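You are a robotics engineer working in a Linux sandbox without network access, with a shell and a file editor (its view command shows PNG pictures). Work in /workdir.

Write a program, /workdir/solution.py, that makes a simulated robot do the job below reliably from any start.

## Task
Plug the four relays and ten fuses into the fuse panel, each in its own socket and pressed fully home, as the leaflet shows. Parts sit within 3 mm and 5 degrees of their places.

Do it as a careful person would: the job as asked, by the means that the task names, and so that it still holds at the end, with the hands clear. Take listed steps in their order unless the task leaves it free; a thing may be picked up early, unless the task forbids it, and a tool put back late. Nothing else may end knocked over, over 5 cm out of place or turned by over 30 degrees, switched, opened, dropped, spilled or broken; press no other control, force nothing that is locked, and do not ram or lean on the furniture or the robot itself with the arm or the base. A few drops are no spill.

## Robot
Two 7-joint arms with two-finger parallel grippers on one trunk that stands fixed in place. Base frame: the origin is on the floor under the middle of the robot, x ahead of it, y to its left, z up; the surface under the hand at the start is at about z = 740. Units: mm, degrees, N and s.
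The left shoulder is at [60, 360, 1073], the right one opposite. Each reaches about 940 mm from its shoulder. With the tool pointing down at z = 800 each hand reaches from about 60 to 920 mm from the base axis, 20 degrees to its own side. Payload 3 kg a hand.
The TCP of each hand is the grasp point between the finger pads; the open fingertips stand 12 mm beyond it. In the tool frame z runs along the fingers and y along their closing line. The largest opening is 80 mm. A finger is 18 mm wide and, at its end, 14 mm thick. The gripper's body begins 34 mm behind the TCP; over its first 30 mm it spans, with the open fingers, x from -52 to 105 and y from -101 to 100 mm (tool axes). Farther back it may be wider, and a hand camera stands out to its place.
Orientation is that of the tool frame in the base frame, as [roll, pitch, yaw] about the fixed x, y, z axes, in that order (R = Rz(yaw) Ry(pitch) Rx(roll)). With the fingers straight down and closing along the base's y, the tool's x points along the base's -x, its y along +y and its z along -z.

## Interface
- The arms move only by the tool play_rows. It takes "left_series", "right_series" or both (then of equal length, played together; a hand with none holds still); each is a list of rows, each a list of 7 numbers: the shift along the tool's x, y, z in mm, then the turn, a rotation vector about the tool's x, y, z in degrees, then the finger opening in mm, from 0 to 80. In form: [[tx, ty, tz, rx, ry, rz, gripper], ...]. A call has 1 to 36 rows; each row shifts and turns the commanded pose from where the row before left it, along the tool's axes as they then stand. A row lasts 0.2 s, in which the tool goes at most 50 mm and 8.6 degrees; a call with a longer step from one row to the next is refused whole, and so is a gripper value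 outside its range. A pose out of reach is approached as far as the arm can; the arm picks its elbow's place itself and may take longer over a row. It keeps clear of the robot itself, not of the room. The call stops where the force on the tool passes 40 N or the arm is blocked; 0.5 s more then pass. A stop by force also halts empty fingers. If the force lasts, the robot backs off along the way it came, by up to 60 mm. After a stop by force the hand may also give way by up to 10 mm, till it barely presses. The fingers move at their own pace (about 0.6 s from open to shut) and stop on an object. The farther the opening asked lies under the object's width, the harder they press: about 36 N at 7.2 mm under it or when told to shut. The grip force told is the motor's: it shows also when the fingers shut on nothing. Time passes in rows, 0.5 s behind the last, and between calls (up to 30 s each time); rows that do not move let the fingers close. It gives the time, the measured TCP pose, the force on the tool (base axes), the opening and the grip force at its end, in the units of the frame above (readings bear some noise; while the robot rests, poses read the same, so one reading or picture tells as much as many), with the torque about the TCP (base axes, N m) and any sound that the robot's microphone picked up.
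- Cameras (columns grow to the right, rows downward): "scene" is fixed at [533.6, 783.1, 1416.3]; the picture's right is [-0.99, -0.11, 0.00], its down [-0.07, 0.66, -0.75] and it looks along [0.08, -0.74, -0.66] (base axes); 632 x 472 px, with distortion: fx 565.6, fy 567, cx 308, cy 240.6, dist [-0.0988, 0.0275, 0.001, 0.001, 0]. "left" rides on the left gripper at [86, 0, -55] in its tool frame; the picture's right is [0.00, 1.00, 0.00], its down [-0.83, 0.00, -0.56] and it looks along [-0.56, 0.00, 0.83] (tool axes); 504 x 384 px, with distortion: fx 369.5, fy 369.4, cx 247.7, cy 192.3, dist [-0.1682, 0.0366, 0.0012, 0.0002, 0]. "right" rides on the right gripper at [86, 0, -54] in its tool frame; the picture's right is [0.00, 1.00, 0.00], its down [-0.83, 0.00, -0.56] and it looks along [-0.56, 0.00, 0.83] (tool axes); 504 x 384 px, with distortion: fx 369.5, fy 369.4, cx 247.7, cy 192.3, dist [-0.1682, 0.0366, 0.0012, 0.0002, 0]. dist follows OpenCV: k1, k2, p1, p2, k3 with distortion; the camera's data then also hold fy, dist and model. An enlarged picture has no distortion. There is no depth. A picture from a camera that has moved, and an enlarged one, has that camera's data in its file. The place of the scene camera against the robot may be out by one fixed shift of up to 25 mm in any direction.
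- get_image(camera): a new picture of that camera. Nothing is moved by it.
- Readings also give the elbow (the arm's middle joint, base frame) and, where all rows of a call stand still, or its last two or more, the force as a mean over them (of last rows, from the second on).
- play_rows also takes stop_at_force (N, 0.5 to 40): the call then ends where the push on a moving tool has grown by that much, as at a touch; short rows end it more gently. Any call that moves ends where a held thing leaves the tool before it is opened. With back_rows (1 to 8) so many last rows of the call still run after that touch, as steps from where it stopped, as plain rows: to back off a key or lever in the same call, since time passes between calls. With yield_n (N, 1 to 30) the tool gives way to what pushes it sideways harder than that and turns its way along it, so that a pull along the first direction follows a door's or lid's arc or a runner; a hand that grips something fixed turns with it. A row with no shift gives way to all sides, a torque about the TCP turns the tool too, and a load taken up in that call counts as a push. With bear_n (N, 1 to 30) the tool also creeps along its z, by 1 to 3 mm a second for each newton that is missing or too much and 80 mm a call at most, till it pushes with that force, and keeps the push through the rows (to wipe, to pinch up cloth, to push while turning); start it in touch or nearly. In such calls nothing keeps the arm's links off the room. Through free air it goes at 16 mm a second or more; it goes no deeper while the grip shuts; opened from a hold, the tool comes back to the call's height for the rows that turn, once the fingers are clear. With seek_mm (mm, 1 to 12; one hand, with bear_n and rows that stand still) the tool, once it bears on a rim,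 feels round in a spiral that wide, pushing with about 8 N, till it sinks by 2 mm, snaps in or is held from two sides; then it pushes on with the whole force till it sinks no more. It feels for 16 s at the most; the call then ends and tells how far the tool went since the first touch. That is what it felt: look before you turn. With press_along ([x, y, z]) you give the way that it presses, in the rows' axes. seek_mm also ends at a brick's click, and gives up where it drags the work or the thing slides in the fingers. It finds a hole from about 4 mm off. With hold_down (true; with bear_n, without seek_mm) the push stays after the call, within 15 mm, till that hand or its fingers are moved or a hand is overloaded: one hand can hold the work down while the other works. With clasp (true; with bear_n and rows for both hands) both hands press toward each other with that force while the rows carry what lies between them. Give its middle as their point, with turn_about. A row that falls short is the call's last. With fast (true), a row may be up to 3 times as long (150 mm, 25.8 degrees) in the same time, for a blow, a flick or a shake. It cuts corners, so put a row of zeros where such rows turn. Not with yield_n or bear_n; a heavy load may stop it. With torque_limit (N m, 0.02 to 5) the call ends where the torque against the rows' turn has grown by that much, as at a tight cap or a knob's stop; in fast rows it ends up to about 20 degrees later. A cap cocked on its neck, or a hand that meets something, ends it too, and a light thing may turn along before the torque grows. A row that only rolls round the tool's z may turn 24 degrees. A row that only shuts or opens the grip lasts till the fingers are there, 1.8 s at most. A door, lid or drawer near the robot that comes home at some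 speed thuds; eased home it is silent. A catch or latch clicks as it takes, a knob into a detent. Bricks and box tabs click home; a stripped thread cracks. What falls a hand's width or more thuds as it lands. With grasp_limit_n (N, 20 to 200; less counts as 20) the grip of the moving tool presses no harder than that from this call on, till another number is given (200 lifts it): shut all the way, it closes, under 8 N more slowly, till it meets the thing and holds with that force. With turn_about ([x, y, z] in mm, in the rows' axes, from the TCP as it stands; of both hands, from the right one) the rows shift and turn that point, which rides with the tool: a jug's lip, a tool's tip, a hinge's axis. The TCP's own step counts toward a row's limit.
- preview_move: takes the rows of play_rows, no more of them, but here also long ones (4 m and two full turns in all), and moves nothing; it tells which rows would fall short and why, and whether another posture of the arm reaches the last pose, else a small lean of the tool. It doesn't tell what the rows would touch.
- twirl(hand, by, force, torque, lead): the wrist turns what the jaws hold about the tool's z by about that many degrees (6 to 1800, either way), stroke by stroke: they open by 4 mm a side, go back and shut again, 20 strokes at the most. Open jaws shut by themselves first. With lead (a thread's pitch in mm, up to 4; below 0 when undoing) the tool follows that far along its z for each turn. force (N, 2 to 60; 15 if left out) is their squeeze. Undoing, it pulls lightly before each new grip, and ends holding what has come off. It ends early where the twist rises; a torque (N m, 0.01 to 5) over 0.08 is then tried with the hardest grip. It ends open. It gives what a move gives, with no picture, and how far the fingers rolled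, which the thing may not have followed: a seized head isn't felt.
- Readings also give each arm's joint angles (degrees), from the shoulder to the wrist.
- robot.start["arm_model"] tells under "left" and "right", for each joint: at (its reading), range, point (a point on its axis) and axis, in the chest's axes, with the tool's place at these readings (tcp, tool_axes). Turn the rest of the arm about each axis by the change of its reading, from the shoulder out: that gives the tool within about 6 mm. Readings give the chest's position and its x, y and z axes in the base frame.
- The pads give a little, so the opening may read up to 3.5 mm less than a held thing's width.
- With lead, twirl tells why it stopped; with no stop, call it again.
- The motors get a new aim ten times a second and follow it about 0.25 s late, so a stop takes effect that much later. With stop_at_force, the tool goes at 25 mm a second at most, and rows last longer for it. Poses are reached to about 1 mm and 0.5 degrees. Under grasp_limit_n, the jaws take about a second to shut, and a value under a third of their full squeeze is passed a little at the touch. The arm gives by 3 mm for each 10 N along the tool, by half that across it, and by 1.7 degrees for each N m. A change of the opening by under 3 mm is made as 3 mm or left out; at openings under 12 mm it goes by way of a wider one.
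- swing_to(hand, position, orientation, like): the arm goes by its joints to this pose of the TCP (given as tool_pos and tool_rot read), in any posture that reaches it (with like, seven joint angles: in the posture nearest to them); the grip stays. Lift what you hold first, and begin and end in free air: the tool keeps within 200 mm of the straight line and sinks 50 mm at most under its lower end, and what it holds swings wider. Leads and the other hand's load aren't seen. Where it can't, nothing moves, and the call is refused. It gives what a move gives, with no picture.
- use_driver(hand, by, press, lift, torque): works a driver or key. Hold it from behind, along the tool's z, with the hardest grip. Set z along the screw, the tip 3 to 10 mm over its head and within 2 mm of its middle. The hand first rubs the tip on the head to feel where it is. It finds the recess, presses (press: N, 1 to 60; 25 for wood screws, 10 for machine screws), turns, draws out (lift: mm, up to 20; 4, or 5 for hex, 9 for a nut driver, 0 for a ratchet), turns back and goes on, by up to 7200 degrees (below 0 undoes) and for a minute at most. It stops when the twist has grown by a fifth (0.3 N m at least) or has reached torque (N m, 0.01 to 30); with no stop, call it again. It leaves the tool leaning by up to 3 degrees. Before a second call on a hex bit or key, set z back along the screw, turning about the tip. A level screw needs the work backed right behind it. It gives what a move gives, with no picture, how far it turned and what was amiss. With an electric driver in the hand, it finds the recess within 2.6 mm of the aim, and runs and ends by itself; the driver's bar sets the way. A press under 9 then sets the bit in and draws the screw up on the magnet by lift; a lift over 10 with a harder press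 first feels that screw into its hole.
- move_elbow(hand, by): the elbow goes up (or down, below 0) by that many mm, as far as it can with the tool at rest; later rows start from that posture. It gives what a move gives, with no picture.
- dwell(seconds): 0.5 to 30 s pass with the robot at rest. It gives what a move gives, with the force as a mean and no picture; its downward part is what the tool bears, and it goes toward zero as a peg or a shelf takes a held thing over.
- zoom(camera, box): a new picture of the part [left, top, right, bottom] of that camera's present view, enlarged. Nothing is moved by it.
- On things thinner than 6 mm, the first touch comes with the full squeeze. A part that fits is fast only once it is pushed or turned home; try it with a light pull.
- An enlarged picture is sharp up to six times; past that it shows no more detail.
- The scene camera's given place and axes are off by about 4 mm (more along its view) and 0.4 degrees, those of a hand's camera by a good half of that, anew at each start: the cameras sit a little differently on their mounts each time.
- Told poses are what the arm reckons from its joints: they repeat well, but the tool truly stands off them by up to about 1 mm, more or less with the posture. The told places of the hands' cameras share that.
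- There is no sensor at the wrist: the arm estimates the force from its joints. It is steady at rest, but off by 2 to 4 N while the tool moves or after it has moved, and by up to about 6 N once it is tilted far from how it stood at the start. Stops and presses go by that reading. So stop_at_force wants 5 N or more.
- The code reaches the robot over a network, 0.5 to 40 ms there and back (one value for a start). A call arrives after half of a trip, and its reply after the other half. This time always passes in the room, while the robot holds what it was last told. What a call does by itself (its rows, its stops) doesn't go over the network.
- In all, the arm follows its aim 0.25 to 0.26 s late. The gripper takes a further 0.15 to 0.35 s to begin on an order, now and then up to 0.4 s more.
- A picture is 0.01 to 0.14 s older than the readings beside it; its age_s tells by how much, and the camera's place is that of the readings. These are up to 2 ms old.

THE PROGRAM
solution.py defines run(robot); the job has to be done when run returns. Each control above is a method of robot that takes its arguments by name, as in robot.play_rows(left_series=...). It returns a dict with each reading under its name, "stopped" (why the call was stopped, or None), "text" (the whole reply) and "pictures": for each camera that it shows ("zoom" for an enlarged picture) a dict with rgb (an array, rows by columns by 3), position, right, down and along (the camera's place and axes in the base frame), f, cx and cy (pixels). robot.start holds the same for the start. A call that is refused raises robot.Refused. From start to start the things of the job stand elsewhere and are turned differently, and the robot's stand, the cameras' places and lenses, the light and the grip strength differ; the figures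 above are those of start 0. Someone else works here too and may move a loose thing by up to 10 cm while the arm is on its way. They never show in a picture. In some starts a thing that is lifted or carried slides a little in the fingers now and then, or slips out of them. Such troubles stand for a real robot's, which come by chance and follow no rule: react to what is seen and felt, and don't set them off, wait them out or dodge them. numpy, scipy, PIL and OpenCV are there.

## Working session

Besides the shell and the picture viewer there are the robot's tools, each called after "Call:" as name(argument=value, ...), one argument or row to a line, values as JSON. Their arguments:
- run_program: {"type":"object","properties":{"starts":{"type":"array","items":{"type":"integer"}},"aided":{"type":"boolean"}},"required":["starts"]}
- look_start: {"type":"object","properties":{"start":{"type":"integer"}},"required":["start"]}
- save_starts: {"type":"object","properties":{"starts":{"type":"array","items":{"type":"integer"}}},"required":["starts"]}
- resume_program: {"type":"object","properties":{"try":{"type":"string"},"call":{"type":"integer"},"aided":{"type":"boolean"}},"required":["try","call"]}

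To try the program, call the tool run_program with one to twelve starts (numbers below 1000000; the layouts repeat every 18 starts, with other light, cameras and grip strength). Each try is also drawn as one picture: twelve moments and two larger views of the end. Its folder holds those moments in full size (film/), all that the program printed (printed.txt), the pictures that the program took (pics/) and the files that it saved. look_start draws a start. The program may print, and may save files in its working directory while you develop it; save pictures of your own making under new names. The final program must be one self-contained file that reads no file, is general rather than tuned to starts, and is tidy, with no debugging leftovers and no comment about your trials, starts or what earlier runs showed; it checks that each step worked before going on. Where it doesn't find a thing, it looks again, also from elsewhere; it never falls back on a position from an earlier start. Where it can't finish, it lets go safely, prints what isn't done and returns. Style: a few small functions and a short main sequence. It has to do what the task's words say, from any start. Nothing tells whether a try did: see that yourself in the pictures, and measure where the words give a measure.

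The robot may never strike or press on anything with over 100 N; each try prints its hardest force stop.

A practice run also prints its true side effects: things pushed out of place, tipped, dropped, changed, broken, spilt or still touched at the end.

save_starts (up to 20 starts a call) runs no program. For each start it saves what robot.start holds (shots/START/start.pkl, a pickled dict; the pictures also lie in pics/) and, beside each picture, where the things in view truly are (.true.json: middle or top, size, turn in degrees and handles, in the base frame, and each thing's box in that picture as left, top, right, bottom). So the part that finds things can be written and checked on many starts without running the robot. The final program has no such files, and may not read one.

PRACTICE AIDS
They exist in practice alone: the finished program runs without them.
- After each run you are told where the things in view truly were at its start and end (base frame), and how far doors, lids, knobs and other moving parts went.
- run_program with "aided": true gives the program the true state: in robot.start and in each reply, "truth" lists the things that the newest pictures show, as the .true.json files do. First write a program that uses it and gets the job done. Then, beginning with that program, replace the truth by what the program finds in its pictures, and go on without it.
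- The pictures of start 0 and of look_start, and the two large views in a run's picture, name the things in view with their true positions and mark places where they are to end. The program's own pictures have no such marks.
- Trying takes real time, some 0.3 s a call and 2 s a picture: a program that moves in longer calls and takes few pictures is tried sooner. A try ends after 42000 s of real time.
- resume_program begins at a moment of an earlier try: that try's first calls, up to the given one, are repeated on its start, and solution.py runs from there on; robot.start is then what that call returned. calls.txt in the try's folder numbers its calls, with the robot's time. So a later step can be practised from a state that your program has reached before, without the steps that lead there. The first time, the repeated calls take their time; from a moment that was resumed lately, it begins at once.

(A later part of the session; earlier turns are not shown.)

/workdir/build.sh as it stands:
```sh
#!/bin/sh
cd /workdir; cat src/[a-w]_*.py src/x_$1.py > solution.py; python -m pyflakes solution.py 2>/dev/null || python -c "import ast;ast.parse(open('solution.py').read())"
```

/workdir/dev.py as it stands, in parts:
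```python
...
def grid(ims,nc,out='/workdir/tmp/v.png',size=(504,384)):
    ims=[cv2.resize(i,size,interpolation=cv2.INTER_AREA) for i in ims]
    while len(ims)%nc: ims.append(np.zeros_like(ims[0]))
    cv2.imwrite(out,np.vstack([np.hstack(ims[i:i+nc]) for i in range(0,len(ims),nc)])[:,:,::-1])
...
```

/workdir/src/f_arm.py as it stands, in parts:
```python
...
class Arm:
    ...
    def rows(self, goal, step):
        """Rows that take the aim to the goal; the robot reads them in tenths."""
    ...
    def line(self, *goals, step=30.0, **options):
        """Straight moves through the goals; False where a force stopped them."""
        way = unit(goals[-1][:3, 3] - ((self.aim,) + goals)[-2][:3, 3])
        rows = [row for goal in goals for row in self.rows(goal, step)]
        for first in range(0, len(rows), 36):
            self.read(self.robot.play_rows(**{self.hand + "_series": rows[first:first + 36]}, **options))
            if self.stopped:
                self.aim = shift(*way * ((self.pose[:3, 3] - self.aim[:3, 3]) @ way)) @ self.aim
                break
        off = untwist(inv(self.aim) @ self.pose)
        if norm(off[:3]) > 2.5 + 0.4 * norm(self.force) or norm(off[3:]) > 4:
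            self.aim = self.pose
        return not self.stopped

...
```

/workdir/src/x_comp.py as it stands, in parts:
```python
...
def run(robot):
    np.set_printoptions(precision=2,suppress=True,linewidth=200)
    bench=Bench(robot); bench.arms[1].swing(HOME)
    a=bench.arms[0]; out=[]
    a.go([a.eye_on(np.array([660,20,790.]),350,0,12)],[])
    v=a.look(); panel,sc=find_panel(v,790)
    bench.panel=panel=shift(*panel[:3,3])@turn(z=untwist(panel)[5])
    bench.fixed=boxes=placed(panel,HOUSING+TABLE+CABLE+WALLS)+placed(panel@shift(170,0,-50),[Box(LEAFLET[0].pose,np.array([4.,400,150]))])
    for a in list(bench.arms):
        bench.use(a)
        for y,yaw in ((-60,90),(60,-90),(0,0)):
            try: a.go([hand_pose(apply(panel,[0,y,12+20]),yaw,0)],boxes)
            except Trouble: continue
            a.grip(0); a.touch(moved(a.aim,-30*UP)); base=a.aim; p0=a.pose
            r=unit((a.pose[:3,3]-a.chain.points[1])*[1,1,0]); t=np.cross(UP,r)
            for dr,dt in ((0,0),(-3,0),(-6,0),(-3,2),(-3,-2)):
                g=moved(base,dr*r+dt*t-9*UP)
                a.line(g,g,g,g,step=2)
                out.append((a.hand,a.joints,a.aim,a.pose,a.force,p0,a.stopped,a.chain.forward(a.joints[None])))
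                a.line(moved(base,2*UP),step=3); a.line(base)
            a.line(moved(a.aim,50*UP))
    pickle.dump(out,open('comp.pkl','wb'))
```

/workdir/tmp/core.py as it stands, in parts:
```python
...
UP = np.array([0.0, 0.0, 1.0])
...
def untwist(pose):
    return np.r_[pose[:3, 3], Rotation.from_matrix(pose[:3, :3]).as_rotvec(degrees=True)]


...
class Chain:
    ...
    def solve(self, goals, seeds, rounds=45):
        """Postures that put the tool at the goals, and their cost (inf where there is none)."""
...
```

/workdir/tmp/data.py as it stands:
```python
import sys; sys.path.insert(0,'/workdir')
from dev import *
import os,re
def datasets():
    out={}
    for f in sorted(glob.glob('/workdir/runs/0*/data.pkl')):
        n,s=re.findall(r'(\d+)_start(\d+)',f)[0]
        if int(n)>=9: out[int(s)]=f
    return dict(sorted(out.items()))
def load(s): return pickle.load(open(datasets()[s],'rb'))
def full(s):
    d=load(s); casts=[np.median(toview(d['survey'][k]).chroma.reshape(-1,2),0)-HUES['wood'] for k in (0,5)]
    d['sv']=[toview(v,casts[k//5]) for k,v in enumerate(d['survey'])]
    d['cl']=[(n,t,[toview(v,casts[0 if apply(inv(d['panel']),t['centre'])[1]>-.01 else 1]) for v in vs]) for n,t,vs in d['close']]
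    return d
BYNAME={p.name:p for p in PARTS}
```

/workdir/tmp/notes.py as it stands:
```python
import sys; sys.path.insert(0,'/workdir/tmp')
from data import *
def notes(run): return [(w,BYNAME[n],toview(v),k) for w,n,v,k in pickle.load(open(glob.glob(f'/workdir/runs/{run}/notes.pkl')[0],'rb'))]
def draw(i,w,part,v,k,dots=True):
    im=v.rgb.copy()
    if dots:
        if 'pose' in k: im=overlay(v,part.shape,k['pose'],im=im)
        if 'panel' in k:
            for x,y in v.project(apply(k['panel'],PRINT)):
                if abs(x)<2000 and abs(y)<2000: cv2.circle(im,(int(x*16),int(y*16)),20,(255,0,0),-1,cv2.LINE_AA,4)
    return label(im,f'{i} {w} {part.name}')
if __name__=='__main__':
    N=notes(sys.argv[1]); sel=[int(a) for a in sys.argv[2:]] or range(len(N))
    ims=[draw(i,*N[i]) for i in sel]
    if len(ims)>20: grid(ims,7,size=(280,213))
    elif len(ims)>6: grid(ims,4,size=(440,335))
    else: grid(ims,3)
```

```bash
cd /workdir; export OMP_NUM_THREADS=1 OPENBLAS_NUM_THREADS=1; cat > tmp/t18.py <<'E'
import sys; sys.path.insert(0,'/workdir/tmp')
from data import *
from scipy.optimize import nnls
D=sum((pickle.load(open(f,'rb')) for f in sorted(glob.glob('/workdir/runs/019*/comp.pkl'))),[])
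A=[];b=[];rows=[]
for hand,j,aim,pose,F,p0,st,(pts,axes,tool) in D:
    J=np.cross(axes[0],tool[0,:3,3]-pts[0])/1000
    d=(pose-aim)[:3,3]; rows.append((hand,J,d,F,(pose-p0)[:3,3],st,j))
    if st: continue
    A.append((J*(J@F)[:,None]).T); b.append(d)
A=np.vstack(A);b=np.concatenate(b); c,r=nnls(A,b); print('compl per joint mm/N/m2',c.round(3),'K',(1000/np.maximum(c,1e-3)).round(),'rms',np.std(A@c-b))
for k,(hand,J,d,F,mv,st,j) in enumerate(rows):
    C=(J.T*c)@J
    if k<40: print(hand[0],d,F,'pred F',np.linalg.solve(C,d).round(1),'slid',mv,'Cz',(C[:,2]/C[2,2]).round(2),round(C[2,2],2),bool(st))
E
python tmp/t18.py
```

```text
compl per joint mm/N/m2 [0.26 0.64 0.58 0.   5.61 0.   0.  ] K [   3857.    1568.    1728. 1000000.     178. 1000000. 1000000.] rms 2.11929757771132
r [0.14 0.01 8.9 ] [-9.5 -3.8 15.2] pred F [-29853.2 -15686.4  12033.5] slid [ 0.   0.1 -0.1] Cz [0.31 0.18 1.  ] 0.37 False
r [0. 0. 0.] [ 1.2  1.6 12.2] pred F [-0.  0. -0.] slid [0.1 0.  0. ] Cz [0.31 0.18 1.  ] 0.37 False
r [5.41 2.81 9.2 ] [13.8  7.7 21.5] pred F [ 25065.6  13173.9 -10030.7] slid [-0.1  0.1  0.2] Cz [0.31 0.18 1.  ] 0.37 False
r [ 3.61 -0.39  9.1 ] [ 6.4  0.  24.2] pred F [-1934.9 -1020.9   805.3] slid [-0.1  0.1  0.1] Cz [0.31 0.18 1.  ] 0.37 False
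r [1.91 3.21 9.  ] [ 2.   5.  24.5] pred F [-205.4 -103.5  106.3] slid [0.  0.1 0. ] Cz [0.31 0.18 1.  ] 0.37 False
r [-0.01  0.01  9.  ] [-9.1 -5.7 12.6] pred F [-382455.9 -233771.1  154255.7] slid [0. 0. 0.] Cz [0.29 0.18 1.  ] 0.4 False
r [0. 0. 0.] [1.7 1.3 9.5] pred F [-0.  0. -0.] slid [-0.1 -0.1  0.1] Cz [0.29 0.18 1.  ] 0.4 False
r [4.61 2.8  9.2 ] [13.3  9.6 18.4] pred F [ 270253.3  164757.9 -108428.1] slid [-0.5 -0.3  0.2] Cz [0.29 0.18 1.  ] 0.4 False
r [ 3.21 -0.3   9.  ] [ 4.9  0.4 21.1] pred F [-60153.1 -36649.4  24147.2] slid [-0.4 -0.2  0. ] Cz [0.29 0.18 1.  ] 0.4 False
r [1.21 3.   9.  ] [ 0.1  4.1 21.5] pred F [-68630.4 -41928.4  27629.1] slid [-0.3 -0.3  0. ] Cz [0.29 0.18 1.  ] 0.4 False
l [ 0.04 -0.49  9.  ] [-8.5  6.4 15.5] pred F [-2656.1  1378.6  1079.3] slid [0. 0. 0.] Cz [ 0.33 -0.13  1.  ] 0.38 False
l [0. 0. 0.] [ 2.4 -0.6 12.7] pred F [ 0. -0. -0.] slid [ 0.   0.5 -0.4] Cz [ 0.33 -0.13  1.  ] 0.37 False
l [ 5.11 -2.91  8.7 ] [13.3 -5.7 22.9] pred F [ 2577.8 -1345.8 -1006.6] slid [-0.2  0.5 -0.3] Cz [ 0.33 -0.13  1.  ] 0.37 False
l [ 1.61 -3.21  8.6 ] [ 4.8 -4.  25.2] pred F [-123.9   58.3   71.5] slid [-0.1  0.5 -0.4] Cz [ 0.33 -0.13  1.  ] 0.37 False
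l [3.51 0.29 8.6 ] [ 7.2  0.9 25.2] pred F [-56.3  33.1  45.9] slid [-0.1  0.5 -0.4] Cz [ 0.33 -0.13  1.  ] 0.37 False
l [0.13 0.21 8.9 ] [-9.3  3.7 16.3] pred F [-29542.3  11143.   11926.9] slid [ 0.   0.  -0.1] Cz [ 0.35 -0.15  1.  ] 0.33 False
l [0. 0. 0.] [ 2.1  1.4 10.9] pred F [ 0. -0. -0.] slid [-0.3 -0.1 -0.2] Cz [ 0.35 -0.15  1.  ] 0.33 False
l [ 5.21 -2.    8.9 ] [12.9 -2.9 21.4] pred F [19962.7 -7495.1 -7996.9] slid [-0.5 -0.1 -0.1] Cz [ 0.35 -0.15  1.  ] 0.33 False
l [ 1.81 -2.8   8.8 ] [ 0.5 -1.6 24.8] pred F [-5532.3  2080.5  2254.1] slid [-0.4 -0.1 -0.2] Cz [ 0.35 -0.15  1.  ] 0.33 False
l [3.21 0.9  8.8 ] [ 3.7  3.2 24.4] pred F [-5207.6  1966.9  2130.3] slid [-0.4 -0.1 -0.2] Cz [ 0.35 -0.15  1.  ] 0.33 False
l [ 0.39 -0.09  8.9 ] [-7.1  4.3 15.7] pred F [-190705.4   87863.    76523.9] slid [ 0.1  0.  -0.1] Cz [ 0.33 -0.16  1.  ] 0.35 False
l [0. 0. 0.] [ 5.1 -0.6 13.7] pred F [ 0. -0. -0.] slid [0.1 0.2 0.1] Cz [ 0.33 -0.16  1.  ] 0.35 False
l [ 5.71 -2.4   9.1 ] [16.2 -4.9 23.5] pred F [182208.4 -84359.2 -73410.2] slid [0.  0.2 0.1] Cz [ 0.33 -0.16  1.  ] 0.35 False
l [ 2.21 -3.    9.1 ] [ 6.4 -3.5 25.5] pred F [-3924.   1804.1  1603.3] slid [0.  0.2 0.1] Cz [ 0.33 -0.16  1.  ] 0.35 False
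l [3.81 0.7  9.1 ] [ 7.9  3.9 26.4] pred F [-9607.9  4452.3  3893.6] slid [0.  0.2 0.1] Cz [ 0.33 -0.16  1.  ] 0.35 False
r [-0.19 -0.35  9.  ] [-6.8 -5.  18.9] pred F [-22675.5 -17470.4  11808.8] slid [0. 0. 0.] Cz [0.31 0.27 1.  ] 0.28 False
r [0. 0. 0.] [-0.1  0.  14.8] pred F [ 0.  0. -0.] slid [ 0.  -0.1 -0.1] Cz [0.31 0.27 1.  ] 0.28 False
r [4.51 3.21 8.9 ] [ 6.3  3.  27.6] pred F [11203.7  8604.9 -5773.2] slid [-0.1 -0.1 -0.1] Cz [0.31 0.27 1.  ] 0.28 False
r [ 3.41 -0.09  8.9 ] [ 0.6 -5.4 31.1] pred F [-5292.4 -4082.6  2776.9] slid [ 0.   0.  -0.1] Cz [0.31 0.27 1.  ] 0.28 False
r [1.01 3.11 8.9 ] [-3.   0.7 30.7] pred F [-5193.6 -3980.6  2721.8] slid [ 0.   0.  -0.1] Cz [0.31 0.27 1.  ] 0.28 False
r [-0.43  0.15  8.9 ] [-6.8 -7.7 18. ] pred F [-56026.1 -49424.   29088.9] slid [ 0.   0.  -0.1] Cz [0.28 0.27 1.  ] 0.31 False
r [0. 0. 0.] [ 0.1  0.4 15.1] pred F [ 0.  0. -0.] slid [-0.2 -0.2  0.1] Cz [0.28 0.27 1.  ] 0.31 False
r [3.91 3.8  9.2 ] [ 6.1  5.  26.6] pred F [ 29668.2  26180.3 -15280.3] slid [-0.2 -0.3  0.2] Cz [0.28 0.26 1.  ] 0.31 False
r [2.91 0.4  9.1 ] [ 1.1 -5.1 30.4] pred F [-16092.5 -14250.3   8382.1] slid [-0.2 -0.2  0.1] Cz [0.28 0.27 1.  ] 0.31 False
r [0.31 3.4  9.1 ] [-1.7  1.1 29.7] pred F [-16366.  -14432.5   8508.5] slid [-0.2 -0.2  0.1] Cz [0.28 0.27 1.  ] 0.31 False
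l [0.11 0.65 8.9 ] [-7.6  2.5 22.9] pred F [-1990.6  1159.4  1062.7] slid [ 0.1 -0.1 -0.1] Cz [ 0.43 -0.14  1.  ] 0.21 False
l [ 2.51 -0.65  9.1 ] [-1.4 -0.7 18.5] pred F [-770.5  449.8  439.1] slid [-0.1  0.2  0.1] Cz [ 0.43 -0.14  1.  ] 0.21 False
l [0. 0. 0.] [ 7.2 -6.5 15.4] pred F [ 0. -0. -0.] slid [-0.2 -0.3  0.2] Cz [ 0.43 -0.14  1.  ] 0.21 False
l [ 1.12 -2.71  9.  ] [ 6.1 -8.8 32.1] pred F [-866.9  498.   486.3] slid [-0.4 -0.2  0. ] Cz [ 0.43 -0.14  1.  ] 0.21 False
l [3.12 0.79 9.  ] [ 8.2 -2.6 32.5] pred F [-874.8  516.2  490.9] slid [-0.5 -0.1  0. ] Cz [ 0.43 -0.14  1.  ] 0.21 False
```

```bash
cd /workdir; export OMP_NUM_THREADS=1 OPENBLAS_NUM_THREADS=1; sed -i 's/if norm(off\[:3\]) > 2.5 + 0.4 \* norm(self.force) or norm(off\[3:\]) > 4:/if norm(off[:3]) > 3 + 1.2 * norm(self.force) or norm(off[3:]) > 4 + 0.2 * norm(self.force):/' src/f_arm.py; grep -n "norm(off" src/f_arm.py; sed -i 's/for dr,dt in ((0,0),(-3,0),(-6,0),(-3,2),(-3,-2)):/for dr,dt in ((-2,0),(-4.5,0),(-7,0),(-4.5,2),(-4.5,-2)):/; s/dt\*t-9\*UP/dt*t-14*UP/' src/x_comp.py; ./build.sh comp
python - <<'E'
import sys; sys.path.insert(0,'/workdir/tmp')
from notes import *
N=notes('018_start11')
idx=[i for i,n in enumerate(N) if n[1].name=='black relay'][:7]
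idx+=[i for i,n in enumerate(N) if n[1].name=='green relay' and n[0]=='sight'][:1]
ims=[draw(i,*N[i]) for i in idx[3:]]+[draw(i,*N[i],dots=False) for i in idx[4:5]]
grid(ims,3)
E
```

```text
70:        if norm(off[:3]) > 3 + 1.2 * norm(self.force) or norm(off[3:]) > 4 + 0.2 * norm(self.force):
```

Call:
run_program(
  starts=[8,11],
)

```text
start 8: the program ran to its end; ended at 179 s after 100 calls; force stops 0; side effects: none; picture: runs/020_start8/film.png
truly, at the start (base frame, mm): black relay middle [580.0, 471.0, 754.0], turned 147.0 degrees; green relay middle [390.0, 239.0, 754.0], turned 24.0 degrees; grey relay middle [719.0, 278.0, 754.0], turned 79.0 degrees; yellow relay middle [690.0, 479.0, 754.0], turned -63.0 degrees; blue maxi fuse middle [706.0, -67.0, 744.0], turned 175.0 degrees; orange maxi fuse middle [743.0, -167.0, 744.0], turned -8.0 degrees; green maxi fuse middle [648.0, -290.0, 744.0], turned -157.0 degrees; red maxi fuse middle [452.0, -292.0, 744.0], turned 101.0 degrees; yellow blade fuse middle [666.0, -147.0, 743.0], turned 166.0 degrees; red blade fuse middle [392.0, -83.0, 743.0], turned -104.0 degrees; green blade fuse middle [459.0, -220.0, 743.0], turned -84.0 degrees; brown blade fuse middle [459.0, -49.0, 743.0], turned 66.0 degrees; purple blade fuse middle [417.0, 50.0, 743.0], turned -146.0 degrees; fuse holder middle [585.0, -175.0, 749.0], turned -90.0 degrees; relay holder middle [585.0, 355.0, 749.0], turned -90.0 degrees; leaflet middle [860.0, 213.0, 873.0], turned -89.0 degrees
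truly, at the end (base frame, mm): black relay middle [580.0, 471.0, 754.0], turned 147.0 degrees; green relay middle [390.0, 239.0, 754.0], turned 24.0 degrees; grey relay middle [719.0, 278.0, 754.0], turned 79.0 degrees; yellow relay middle [690.0, 479.0, 754.0], turned -63.0 degrees; blue maxi fuse middle [706.0, -67.0, 744.0], turned 175.0 degrees; orange maxi fuse middle [743.0, -167.0, 744.0], turned -8.0 degrees; green maxi fuse middle [648.0, -290.0, 744.0], turned -157.0 degrees; red maxi fuse middle [452.0, -292.0, 744.0], turned 101.0 degrees; yellow blade fuse middle [666.0, -147.0, 743.0], turned 166.0 degrees; red blade fuse middle [392.0, -83.0, 743.0], turned -104.0 degrees; green blade fuse middle [459.0, -220.0, 743.0], turned -84.0 degrees; brown blade fuse middle [459.0, -49.0, 743.0], turned 66.0 degrees; blue blade fuse middle [577.0, -291.0, 743.0], turned 66.0 degrees; purple blade fuse middle [417.0, 50.0, 743.0], turned -146.0 degrees; relay holder middle [585.0, 355.0, 749.0], turned -90.0 degrees; leaflet middle [860.0, 213.0, 873.0], turned -89.0 degrees

start 11: the program ran to its end; ended at 178 s after 99 calls; force stops 0; side effects: none; picture: runs/020_start11/film.png
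truly, at the start (base frame, mm): black relay middle [612.0, 105.0, 754.0], turned 8.0 degrees; green relay middle [588.0, 8.0, 754.0], turned -42.0 degrees; grey relay middle [867.0, 418.0, 754.0], turned -164.0 degrees; yellow relay middle [827.0, 239.0, 754.0], turned 65.0 degrees; blue maxi fuse middle [878.0, -214.0, 744.0], turned -152.0 degrees; orange maxi fuse middle [780.0, -117.0, 744.0], turned -163.0 degrees; green maxi fuse middle [823.0, 73.0, 749.0], turned 0.0 degrees; red maxi fuse middle [543.0, -75.0, 744.0], turned -122.0 degrees; yellow blade fuse middle [600.0, -247.0, 743.0], turned -57.0 degrees; red blade fuse middle [770.0, -368.0, 743.0], turned 133.0 degrees; green blade fuse middle [819.0, -29.0, 745.0], turned 4.0 degrees; brown blade fuse middle [819.0, -337.0, 743.0], turned 82.0 degrees; blue blade fuse middle [862.0, -95.0, 743.0], turned -45.0 degrees; purple blade fuse middle [813.0, -191.0, 743.0], turned 133.0 degrees; fuse holder middle [735.0, -225.0, 749.0], turned -90.0 degrees; relay holder middle [735.0, 305.0, 749.0], turned -90.0 degrees
truly, at the end (base frame, mm): black relay middle [612.0, 105.0, 754.0], turned 8.0 degrees; green relay middle [588.0, 8.0, 754.0], turned -42.0 degrees; grey relay middle [867.0, 418.0, 754.0], turned -164.0 degrees; yellow relay middle [827.0, 239.0, 754.0], turned 65.0 degrees; blue maxi fuse middle [878.0, -214.0, 744.0], turned -152.0 degrees; orange maxi fuse middle [780.0, -117.0, 744.0], turned -163.0 degrees; green maxi fuse middle [823.0, 73.0, 749.0], turned 0.0 degrees; red maxi fuse middle [543.0, -75.0, 744.0], turned -122.0 degrees; yellow blade fuse middle [600.0, -247.0, 743.0], turned -57.0 degrees; red blade fuse middle [770.0, -368.0, 743.0], turned 133.0 degrees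; brown blade fuse middle [819.0, -337.0, 743.0], turned 82.0 degrees; blue blade fuse middle [862.0, -95.0, 743.0], turned -45.0 degrees; purple blade fuse middle [813.0, -191.0, 743.0], turned 133.0 degrees; leaflet middle [1008.0, 62.0, 873.0], turned -91.0 degrees; relay holder middle [735.0, 305.0, 749.0], turned -90.0 degrees; fuse holder middle [735.0, -225.0, 749.0], turned -90.0 degrees
```

View /workdir/tmp/v.png

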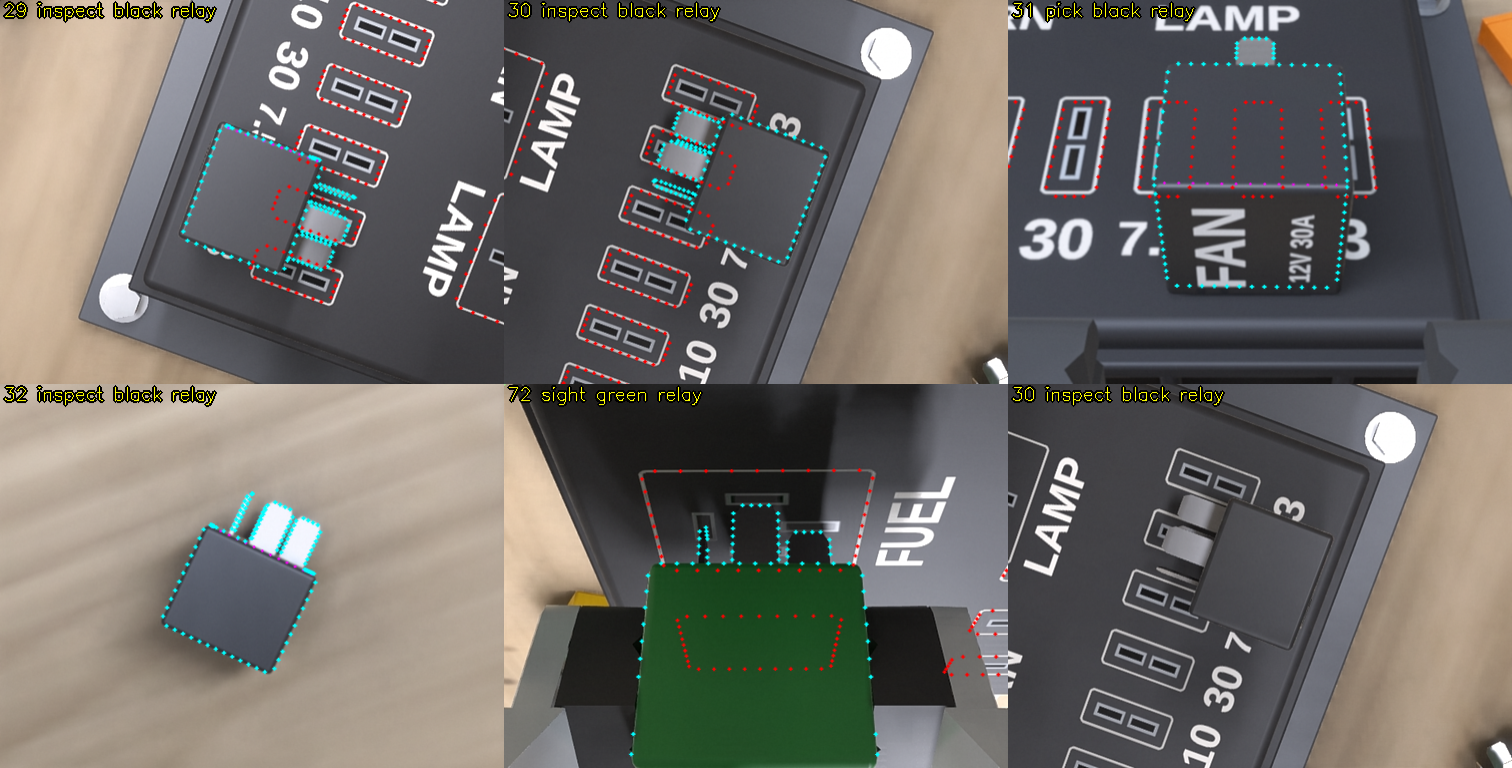

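```bash
cd /workdir; export OMP_NUM_THREADS=1 OPENBLAS_NUM_THREADS=1; cat > tmp/t18.py <<'E'
import sys; sys.path.insert(0,'/workdir/tmp')
from data import *
D=sum((pickle.load(open(f,'rb')) for f in sorted(glob.glob('/workdir/runs/020*/comp.pkl'))),[])
R=[]
for hand,j,aim,pose,F,p0,st,(pts,axes,tool) in D:
    J=np.cross(axes[0],tool[0,:3,3]-pts[0])/1000
    if not st: R.append((hand,J,(pose-aim)[:3,3],F,(pose-p0)[:3,3],tool[0,:3,3]-pts[0,1],untwist(inv(aim)@pose)[3:]))
def res(c): return np.concatenate([np.linalg.solve((J.T*np.exp(c))@J,d)-F for _,J,d,F,*_ in R])
r=least_squares(res,np.zeros(7)); c=np.exp(r.x); print('c',c.round(3),'rms',np.std(r.fun))
for lab,cc in (('simple',np.array([1,1,1,1,2,2,2.])),):
    r2=least_squares(lambda s:res(np.log(cc)+s),[0.]); print(lab,np.exp(r2.x),np.std(r2.fun))
for k in range(0,len(R),5):
    G=R[k:k+5]; hand,J=G[0][:2]; C=(J.T*c)@J
    A=np.array([g[2] for g in G]); F=np.array([g[3] for g in G]); K=np.linalg.lstsq(A,F,rcond=None)[0].T; Ce=inv(K)
    v=G[0][5]; tang=UP-v*v[2]/(v@v)
    print(hand[0],'emp',(Ce[:,2]/Ce[2,2]).round(2),Ce[2,2].round(2),'model',(C[:,2]/C[2,2]).round(2),C[2,2].round(2),'tangent',(tang/tang[2]).round(2),'rot',G[1][6],'F',G[1][3])
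E
python tmp/t18.py
```

```text
c [       0.          2.18        3.95        0.          0.   28574564.86        1.  ] rms 5.390556655065416
simple [3.99] 6.600086440872088
r emp [0.23 0.14 1.  ] 0.71 model [2.04 1.15 1.  ] 223717.7 tangent [0.32 0.16 1.  ] rot [ 0.4 -0.3 -0.2] F [ 1.8  0.1 19.1]
r emp [0.21 0.1  1.  ] 0.71 model [1.98 1.22 1.  ] 226223.5 tangent [0.29 0.18 1.  ] rot [-0.2 -0.6 -0. ] F [ 2.5  2.1 18.3]
l emp [ 0.22 -0.13  1.  ] 0.71 model [ 2.19 -0.86  1.  ] 221563.18 tangent [ 0.31 -0.17  1.  ] rot [ 0.5  0.4 -0.1] F [ 4.3 -2.2 18.9]
l emp [ 0.26 -0.12  1.  ] 0.67 model [ 2.17 -0.92  1.  ] 220983.16 tangent [ 0.35 -0.13  1.  ] rot [-0.3 -0.1 -0.1] F [ 1.8  1.  20.2]
l emp [ 0.25 -0.12  1.  ] 0.64 model [ 2.11 -1.01  1.  ] 223467.39 tangent [ 0.33 -0.15  1.  ] rot [ 0.1 -0.6  0. ] F [ 2.5  0.7 21.4]
r emp [0.25 0.23 1.  ] 0.61 model [1.74 1.58 1.  ] 221494.56 tangent [0.33 0.25 1.  ] rot [ 0.1 -0.2  0. ] F [-0.4 -1.2 23.4]
r emp [0.2  0.23 1.  ] 0.61 model [1.7  1.62 1.  ] 221596.14 tangent [0.29 0.26 1.  ] rot [-0.1 -0.3 -0.2] F [-0.5 -1.2 21.8]
l emp [ 0.25 -0.07  1.  ] 0.5 model [ 2.31 -0.48  1.  ] 220283.78 tangent [ 0.38 -0.23  1.  ] rot [ 0.2  0.1 -0. ] F [ 1.2 -2.5 27.3]
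l emp [ 0.29 -0.11  1.  ] 0.49 model [ 2.15 -0.98  1.  ] 219650.01 tangent [ 0.45 -0.17  1.  ] rot [-0.2  0.  -0.1] F [-2.3  0.7 29.6]
l emp [ 0.29 -0.08  1.  ] 0.52 model [ 2.08 -1.11  1.  ] 220310.76 tangent [ 0.41 -0.2   1.  ] rot [-0.1 -0.3  0.1] F [-0.3 -2.  26.1]
```

```bash
cd /workdir; ls; wc -l src/*; cat build.sh; cat src/a_geo.py src/b_things.py
```

```text
build.sh
dev.py
lib0.py
mont.py
pics
runs
shots
solution.py
src
start0
tmp
  137 src/a_geo.py
  112 src/b_things.py
  252 src/c_see.py
   91 src/d_locate.py
  186 src/f_arm.py
  169 src/g_plan.py
   58 src/h_bench.py
  195 src/j_job.py
   65 src/x_aided.py
   29 src/x_cal.py
   60 src/x_collect.py
   24 src/x_comp.py
   20 src/x_stick.py
 1398 total
#!/bin/sh
cd /workdir; cat src/[a-w]_*.py src/x_$1.py > solution.py; python -m pyflakes solution.py 2>/dev/null || python -c "import ast;ast.parse(open('solution.py').read())"
import copy
import itertools
from collections import namedtuple

import cv2
import numpy as np
from numpy.linalg import inv, norm
from scipy.ndimage import gaussian_filter1d
from scipy.optimize import least_squares
from scipy.spatial.transform import Rotation


class Trouble(Exception):
    """A step did not work; the caller recovers and tries again."""


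# ---------------------------------------------------------------- poses and boxes

UP = np.array([0.0, 0.0, 1.0])


def shift(x=0.0, y=0.0, z=0.0):
    pose = np.eye(4)
    pose[:3, 3] = x, y, z
    return pose


def turn(x=0.0, y=0.0, z=0.0):
    """A pose from a rotation vector in degrees."""
    pose = np.eye(4)
    pose[:3, :3] = Rotation.from_rotvec([x, y, z], degrees=True).as_matrix()
    return pose


def twist(six):
    return shift(*six[:3]) @ turn(*six[3:6])


def untwist(pose):
    return np.r_[pose[:3, 3], Rotation.from_matrix(pose[:3, :3]).as_rotvec(degrees=True)]


def apply(pose, points):
    return np.asarray(points, float) @ pose[:3, :3].T + pose[:3, 3]


def unit(vectors):
    return vectors / (norm(vectors, axis=-1, keepdims=True) + 1e-9)


def hand_pose(position, yaw, lean):
    """Fingers down and camera toward the robot, then leant (camera up) and turned."""
    return shift(*position) @ turn(z=yaw) @ turn(y=lean + 180)


Box = namedtuple("Box", "pose half")


def box(x, y, z):
    """A box from its three (low, high) ranges."""
    low, high = np.array([x, y, z], float).T
    return Box(shift(*(low + high) / 2), (high - low) / 2)


def placed(pose, boxes):
    return [Box(pose @ b.pose, b.half) for b in boxes]


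def gap(points, boxes):
    """The signed distance of each point from the nearest box."""
    least = np.full(points.shape[:-1], 1e3)
    for b in boxes:
        out = np.abs((points - b.pose[:3, 3]) @ b.pose[:3, :3]) - b.half
        least = np.minimum(least, norm(np.maximum(out, 0), axis=-1) + np.minimum(out.max(-1), 0))
    return least


def hidden(points, eye, boxes):
    """Which points have a box between them and the eye."""
    found = np.zeros(points.shape[:-1], bool)
    for b in boxes:
        start = (points - b.pose[:3, 3]) @ b.pose[:3, :3]
        way = (eye - points) @ b.pose[:3, :3] + 1e-9
        one, two = (-b.half - start) / way, (b.half - start) / way
        enter, leave = np.minimum(one, two).max(-1), np.maximum(one, two).min(-1)
        found |= (enter < leave) & (leave > 0) & (enter < 1)
    return found


class Chain:
    """The kinematics of one arm, for many postures at once."""

    def __init__(self, start, hand):
        model, chest = start["arm_model"][hand], np.array(start["chest position"])
        self.at, self.axes = np.array(model["at"]), unit(np.array(model["axis"]))
        self.low, self.high = np.array(model["range"]).T
        self.points = np.array(model["point"]) + chest
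        self.tool = shift(*(np.array(model["tcp"]) + chest))
        self.tool[:3, :3] = Rotation.from_matrix(np.array(model["tool_axes"]).T).as_matrix()
        self.crosses = np.cross(np.eye(3), self.axes[:, None])

    def forward(self, joints):
        """The joints' points and axes, and the tool's pose."""
        angles = np.radians(joints - self.at)[..., None, None]
        turns = np.eye(3) + np.sin(angles) * self.crosses + (1 - np.cos(angles)) * (self.crosses @ self.crosses)
        steps = np.tile(np.eye(4), (len(joints), 7, 1, 1))
        steps[..., :3, :3] = turns
        steps[..., :3, 3] = self.points - (turns @ self.points[..., None])[..., 0]
        for k in range(1, 7):
            steps[:, k] = steps[:, k - 1] @ steps[:, k]
        points = (steps[..., :3, :3] @ self.points[..., None])[..., 0] + steps[..., :3, 3]
        return points, (steps[..., :3, :3] @ self.axes[..., None])[..., 0], steps[:, 6] @ self.tool

    def strain(self, joints):
        """Per joint: a cost that rises near its limits, and the slope of that cost."""
        room = np.stack([joints - self.low, self.high - joints])
        near = np.exp(-room / 12)
        off = (joints - [0, 0, 0, 100, 0, 70, 0]) / [150, 120, 90, 200, 120, 400, 600]
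        slope = (near[1] - near[0]) / 3 + 2 * off / [150, 120, 90, 200, 120, 400, 600]
        return 4 * near.sum(0) + off ** 2, slope

    def solve(self, goals, seeds, rounds=45):
        """Postures that put the tool at the goals, and their cost (inf where there is none)."""
        joints = np.array(seeds, float)
        for left in range(rounds, -1, -1):
            points, axes, tools = self.forward(joints)
            askew = Rotation.from_matrix(goals[:, :3, :3] @ tools[:, :3, :3].transpose(0, 2, 1)).as_rotvec()
            error = np.hstack([(goals[:, :3, 3] - tools[:, :3, 3]) / 300, askew])
            if left == 0:
                break
            rates = np.concatenate([np.cross(axes, tools[:, None, :3, 3] - points) / 300, axes], 2)
            back = rates @ inv(rates.transpose(0, 2, 1) @ rates + 1e-3 * np.eye(6))
            ease = -np.clip(10 * self.strain(joints)[1], -0.3, 0.3) * (left > 6)
            step = ease + (back @ (error - (ease[:, None] @ rates)[:, 0])[..., None])[..., 0]
            step /= np.maximum(1, np.abs(step).max(1, keepdims=True) / 0.5)
            joints = np.clip(joints + np.degrees(step), self.low + 3, self.high - 3)
        return joints, np.where(norm(error, axis=1) < 2e-3, self.strain(joints)[0].sum(1), np.inf)


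# ---------------------------------------------------------------- the things of the job
# Panel frame: origin in the middle of its top, x toward the relay row, z up.
# Part frame: origin under the body, x across the pins, z from the pins to the head,
# so that a part which is home has the pose of its socket.

PANEL_HEIGHT = 50.0
PANEL_EDGE = -60.0
HOUSING = [box((-60, 60), (-115, 115), (-44, 0)), box((-63.5, 63.5), (-118.5, 118.5), (-44, -3))]
PLATE = [box((-80, 80), (-145, 145), (-50, -44))]
BOLTS = [box((x - 7, x + 7), (y - 7, y + 7), (-44, -38.5)) for x in (-68, 68) for y in (-134, 134)]
TABLE = [box((-385, 440), (-690, 2000), (-250, -50))]
WALLS = [box((-2000, 2000), (-1000, -735), (-800, 2000)), box((435, 1000), (-2000, 2000), (-800, 2000))]
CABLE_LINE = np.array([(60, 0, -26), (97, -1, -28), (113, -9, -32), (125, -28, -36), (130, -92, -40)], float)
LEAFLET = [Box(shift(69, 0, 131) @ turn(y=26.8), np.array([4.0, 210, 150])), box((0, 193), (-210, 210), (0, 4))]
HOLDERS = {"fuse holder": [box((-60, 60), (-80, 80), (0, 18))], "relay holder": [box((-60, 60), (-60, 60), (0, 18))]}


def tube(line, radius):
    pieces = []
    for a, b in zip(line, line[1:]):
        pose = shift(*(a + b) / 2)
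        across = unit(np.cross(UP, b - a))
        pose[:3, :3] = np.c_[unit(b - a), across, np.cross(unit(b - a), across)]
        pieces.append(Box(pose, np.array([norm(b - a) / 2 + 1, radius, radius])))
    return pieces


CABLE = tube(CABLE_LINE, 9.5)


def edge_samples(b, rounding, spacing, trim):
    """Rows of: a point of a box's edge, the normals of its two faces, and its rounding."""
    rows, half = [], b.half - rounding
    for along, one, two in ((0, 1, 2), (1, 2, 0), (2, 0, 1)):
        reach = b.half[along] - trim
        steps = np.linspace(-reach, reach, int(2 * reach / spacing) + 2) if reach > 0.3 else []
        for s1, s2, step in itertools.product((-1, 1), (-1, 1), steps):
            n1, n2 = s1 * np.eye(3)[one], s2 * np.eye(3)[two]
            rows.append(np.r_[b.pose[:3, 3] + (n1 + n2) * half + step * np.eye(3)[along], n1, n2, rounding])
    return np.array(rows)


class Shape:
    """A kind of part: the boxes of its body and pins, and sample points along their edges."""

    def __init__(self, body, pins, rounding, spacing, turns):
        self.body, self.pins, self.turns = body, pins, turns
        self.boxes = body + pins
        self.width, self.thickness = 2 * np.max([b.half for b in body], 0)[:2]
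        self.height, self.pin = body[-1].pose[2, 3] + body[-1].half[2], 2 * pins[0].half[2]
        self.middle = np.array([0, 0, self.height / 2])
        self.radius = norm([self.width, self.thickness, self.height + self.pin]) / 2
        plastic = np.vstack([edge_samples(b, rounding, spacing, rounding + 0.5) for b in body])
        metal = np.vstack([edge_samples(b, 0, spacing * 0.6, 1.3) for b in pins])
        metal = metal[metal[:, 2] < -0.5]
        self.edges, self.rim = np.vstack([plastic, metal]), 2 * (self.width + self.height) / spacing
        self.flips = [(180, 0, 0)] + ([] if len(turns) > 1 else [(0, 0, 90), (0, 0, 180), (0, 0, 270)])
        self.metal = np.arange(len(self.edges)) >= len(plastic)


def pin(x, y, wide, thick, long):
    return box((x - wide / 2, x + wide / 2), (y - thick / 2, y + thick / 2), (-long, 0))


def fuse(width, thickness, height, pitch, blade, spacing):
    w, t, neck = width / 2, thickness / 2, height - 2.3
    body = [box((0.4 - w, w - 0.4), (0.27 - t, t - 0.27), (0, neck)), box((-w, w), (-t, t), (neck, height))]
    return Shape(body, [pin(x, 0, *blade) for x in (-pitch / 2, pitch / 2)], 0.3, spacing, (0, 180))


RELAY = Shape([box((-13.95, 13.95), (-13.95, 13.95), (0, 24.9))],
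              [pin(8, 0, 0.8, 6.4, 11), pin(-8, 0, 6.4, 0.8, 11), pin(0, 8.4, 6.4, 0.8, 11), pin(0, -8.4, 6.4, 0.8, 11)],
              1.15, 2.2, (0,))
MAXI = fuse(28.9, 8.7, 21.45, 16.5, (8.1, 0.8, 12.5), 2.0)
BLADE = fuse(18.9, 5.3, 12.4, 9.3, (5.3, 0.65, 6.8), 1.3)

Part = namedtuple("Part", "name colour shape socket")


def row(kind, shape, colours, x, y, pitch):
    return [Part(f"{colour} {kind}", colour, shape, shift(x, y - k * pitch)) for k, colour in enumerate(colours.split())]


# The leaflet's steps 2, 3 and 4, each from left to right.
STEPS = [row("relay", RELAY, "black green grey yellow", 34, 78, 52),
         row("maxi fuse", MAXI, "blue orange green red", -24, 92, 26),
         row("blade fuse", BLADE, "yellow red green brown blue purple", -24, -18, 16.5)]
PARTS = sum(STEPS, [])


def socket_frames():
    """Points along the white frames printed round the sockets, and the lines' directions."""
    points, ways = [], []
    for part, side in itertools.product(PARTS, (-1, 1)):
        x, y = part.shape.width / 2 + 1.8, part.shape.thickness / 2 + 1.8
        along_x = [(t, side * y, 0) for t in np.linspace(2 - x, x - 2, 9)]
        along_y = [(side * x, t, 0) for t in np.linspace(2 - y, y - 2, int(y / 2) + 2)]
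        points += list(apply(part.socket, along_x + along_y))
        ways += [(1, 0, 0)] * len(along_x) + [(0, 1, 0)] * len(along_y)
    return np.array(points), np.array(ways, float)


PRINT, PRINT_WAYS = socket_frames()


def finger_boxes(opening):
    """The fingers as the hand's camera sees them, in the tool frame."""
    w = opening / 2
    return [box((-x, x), sorted((s * (w + a), s * (w + b))), z) for s in (-1, 1)
            for x, a, b, z in ((9.5, -0.5, 15, (-7, 12.5)), (11.5, 6, 29, (-40, -6)))]
```

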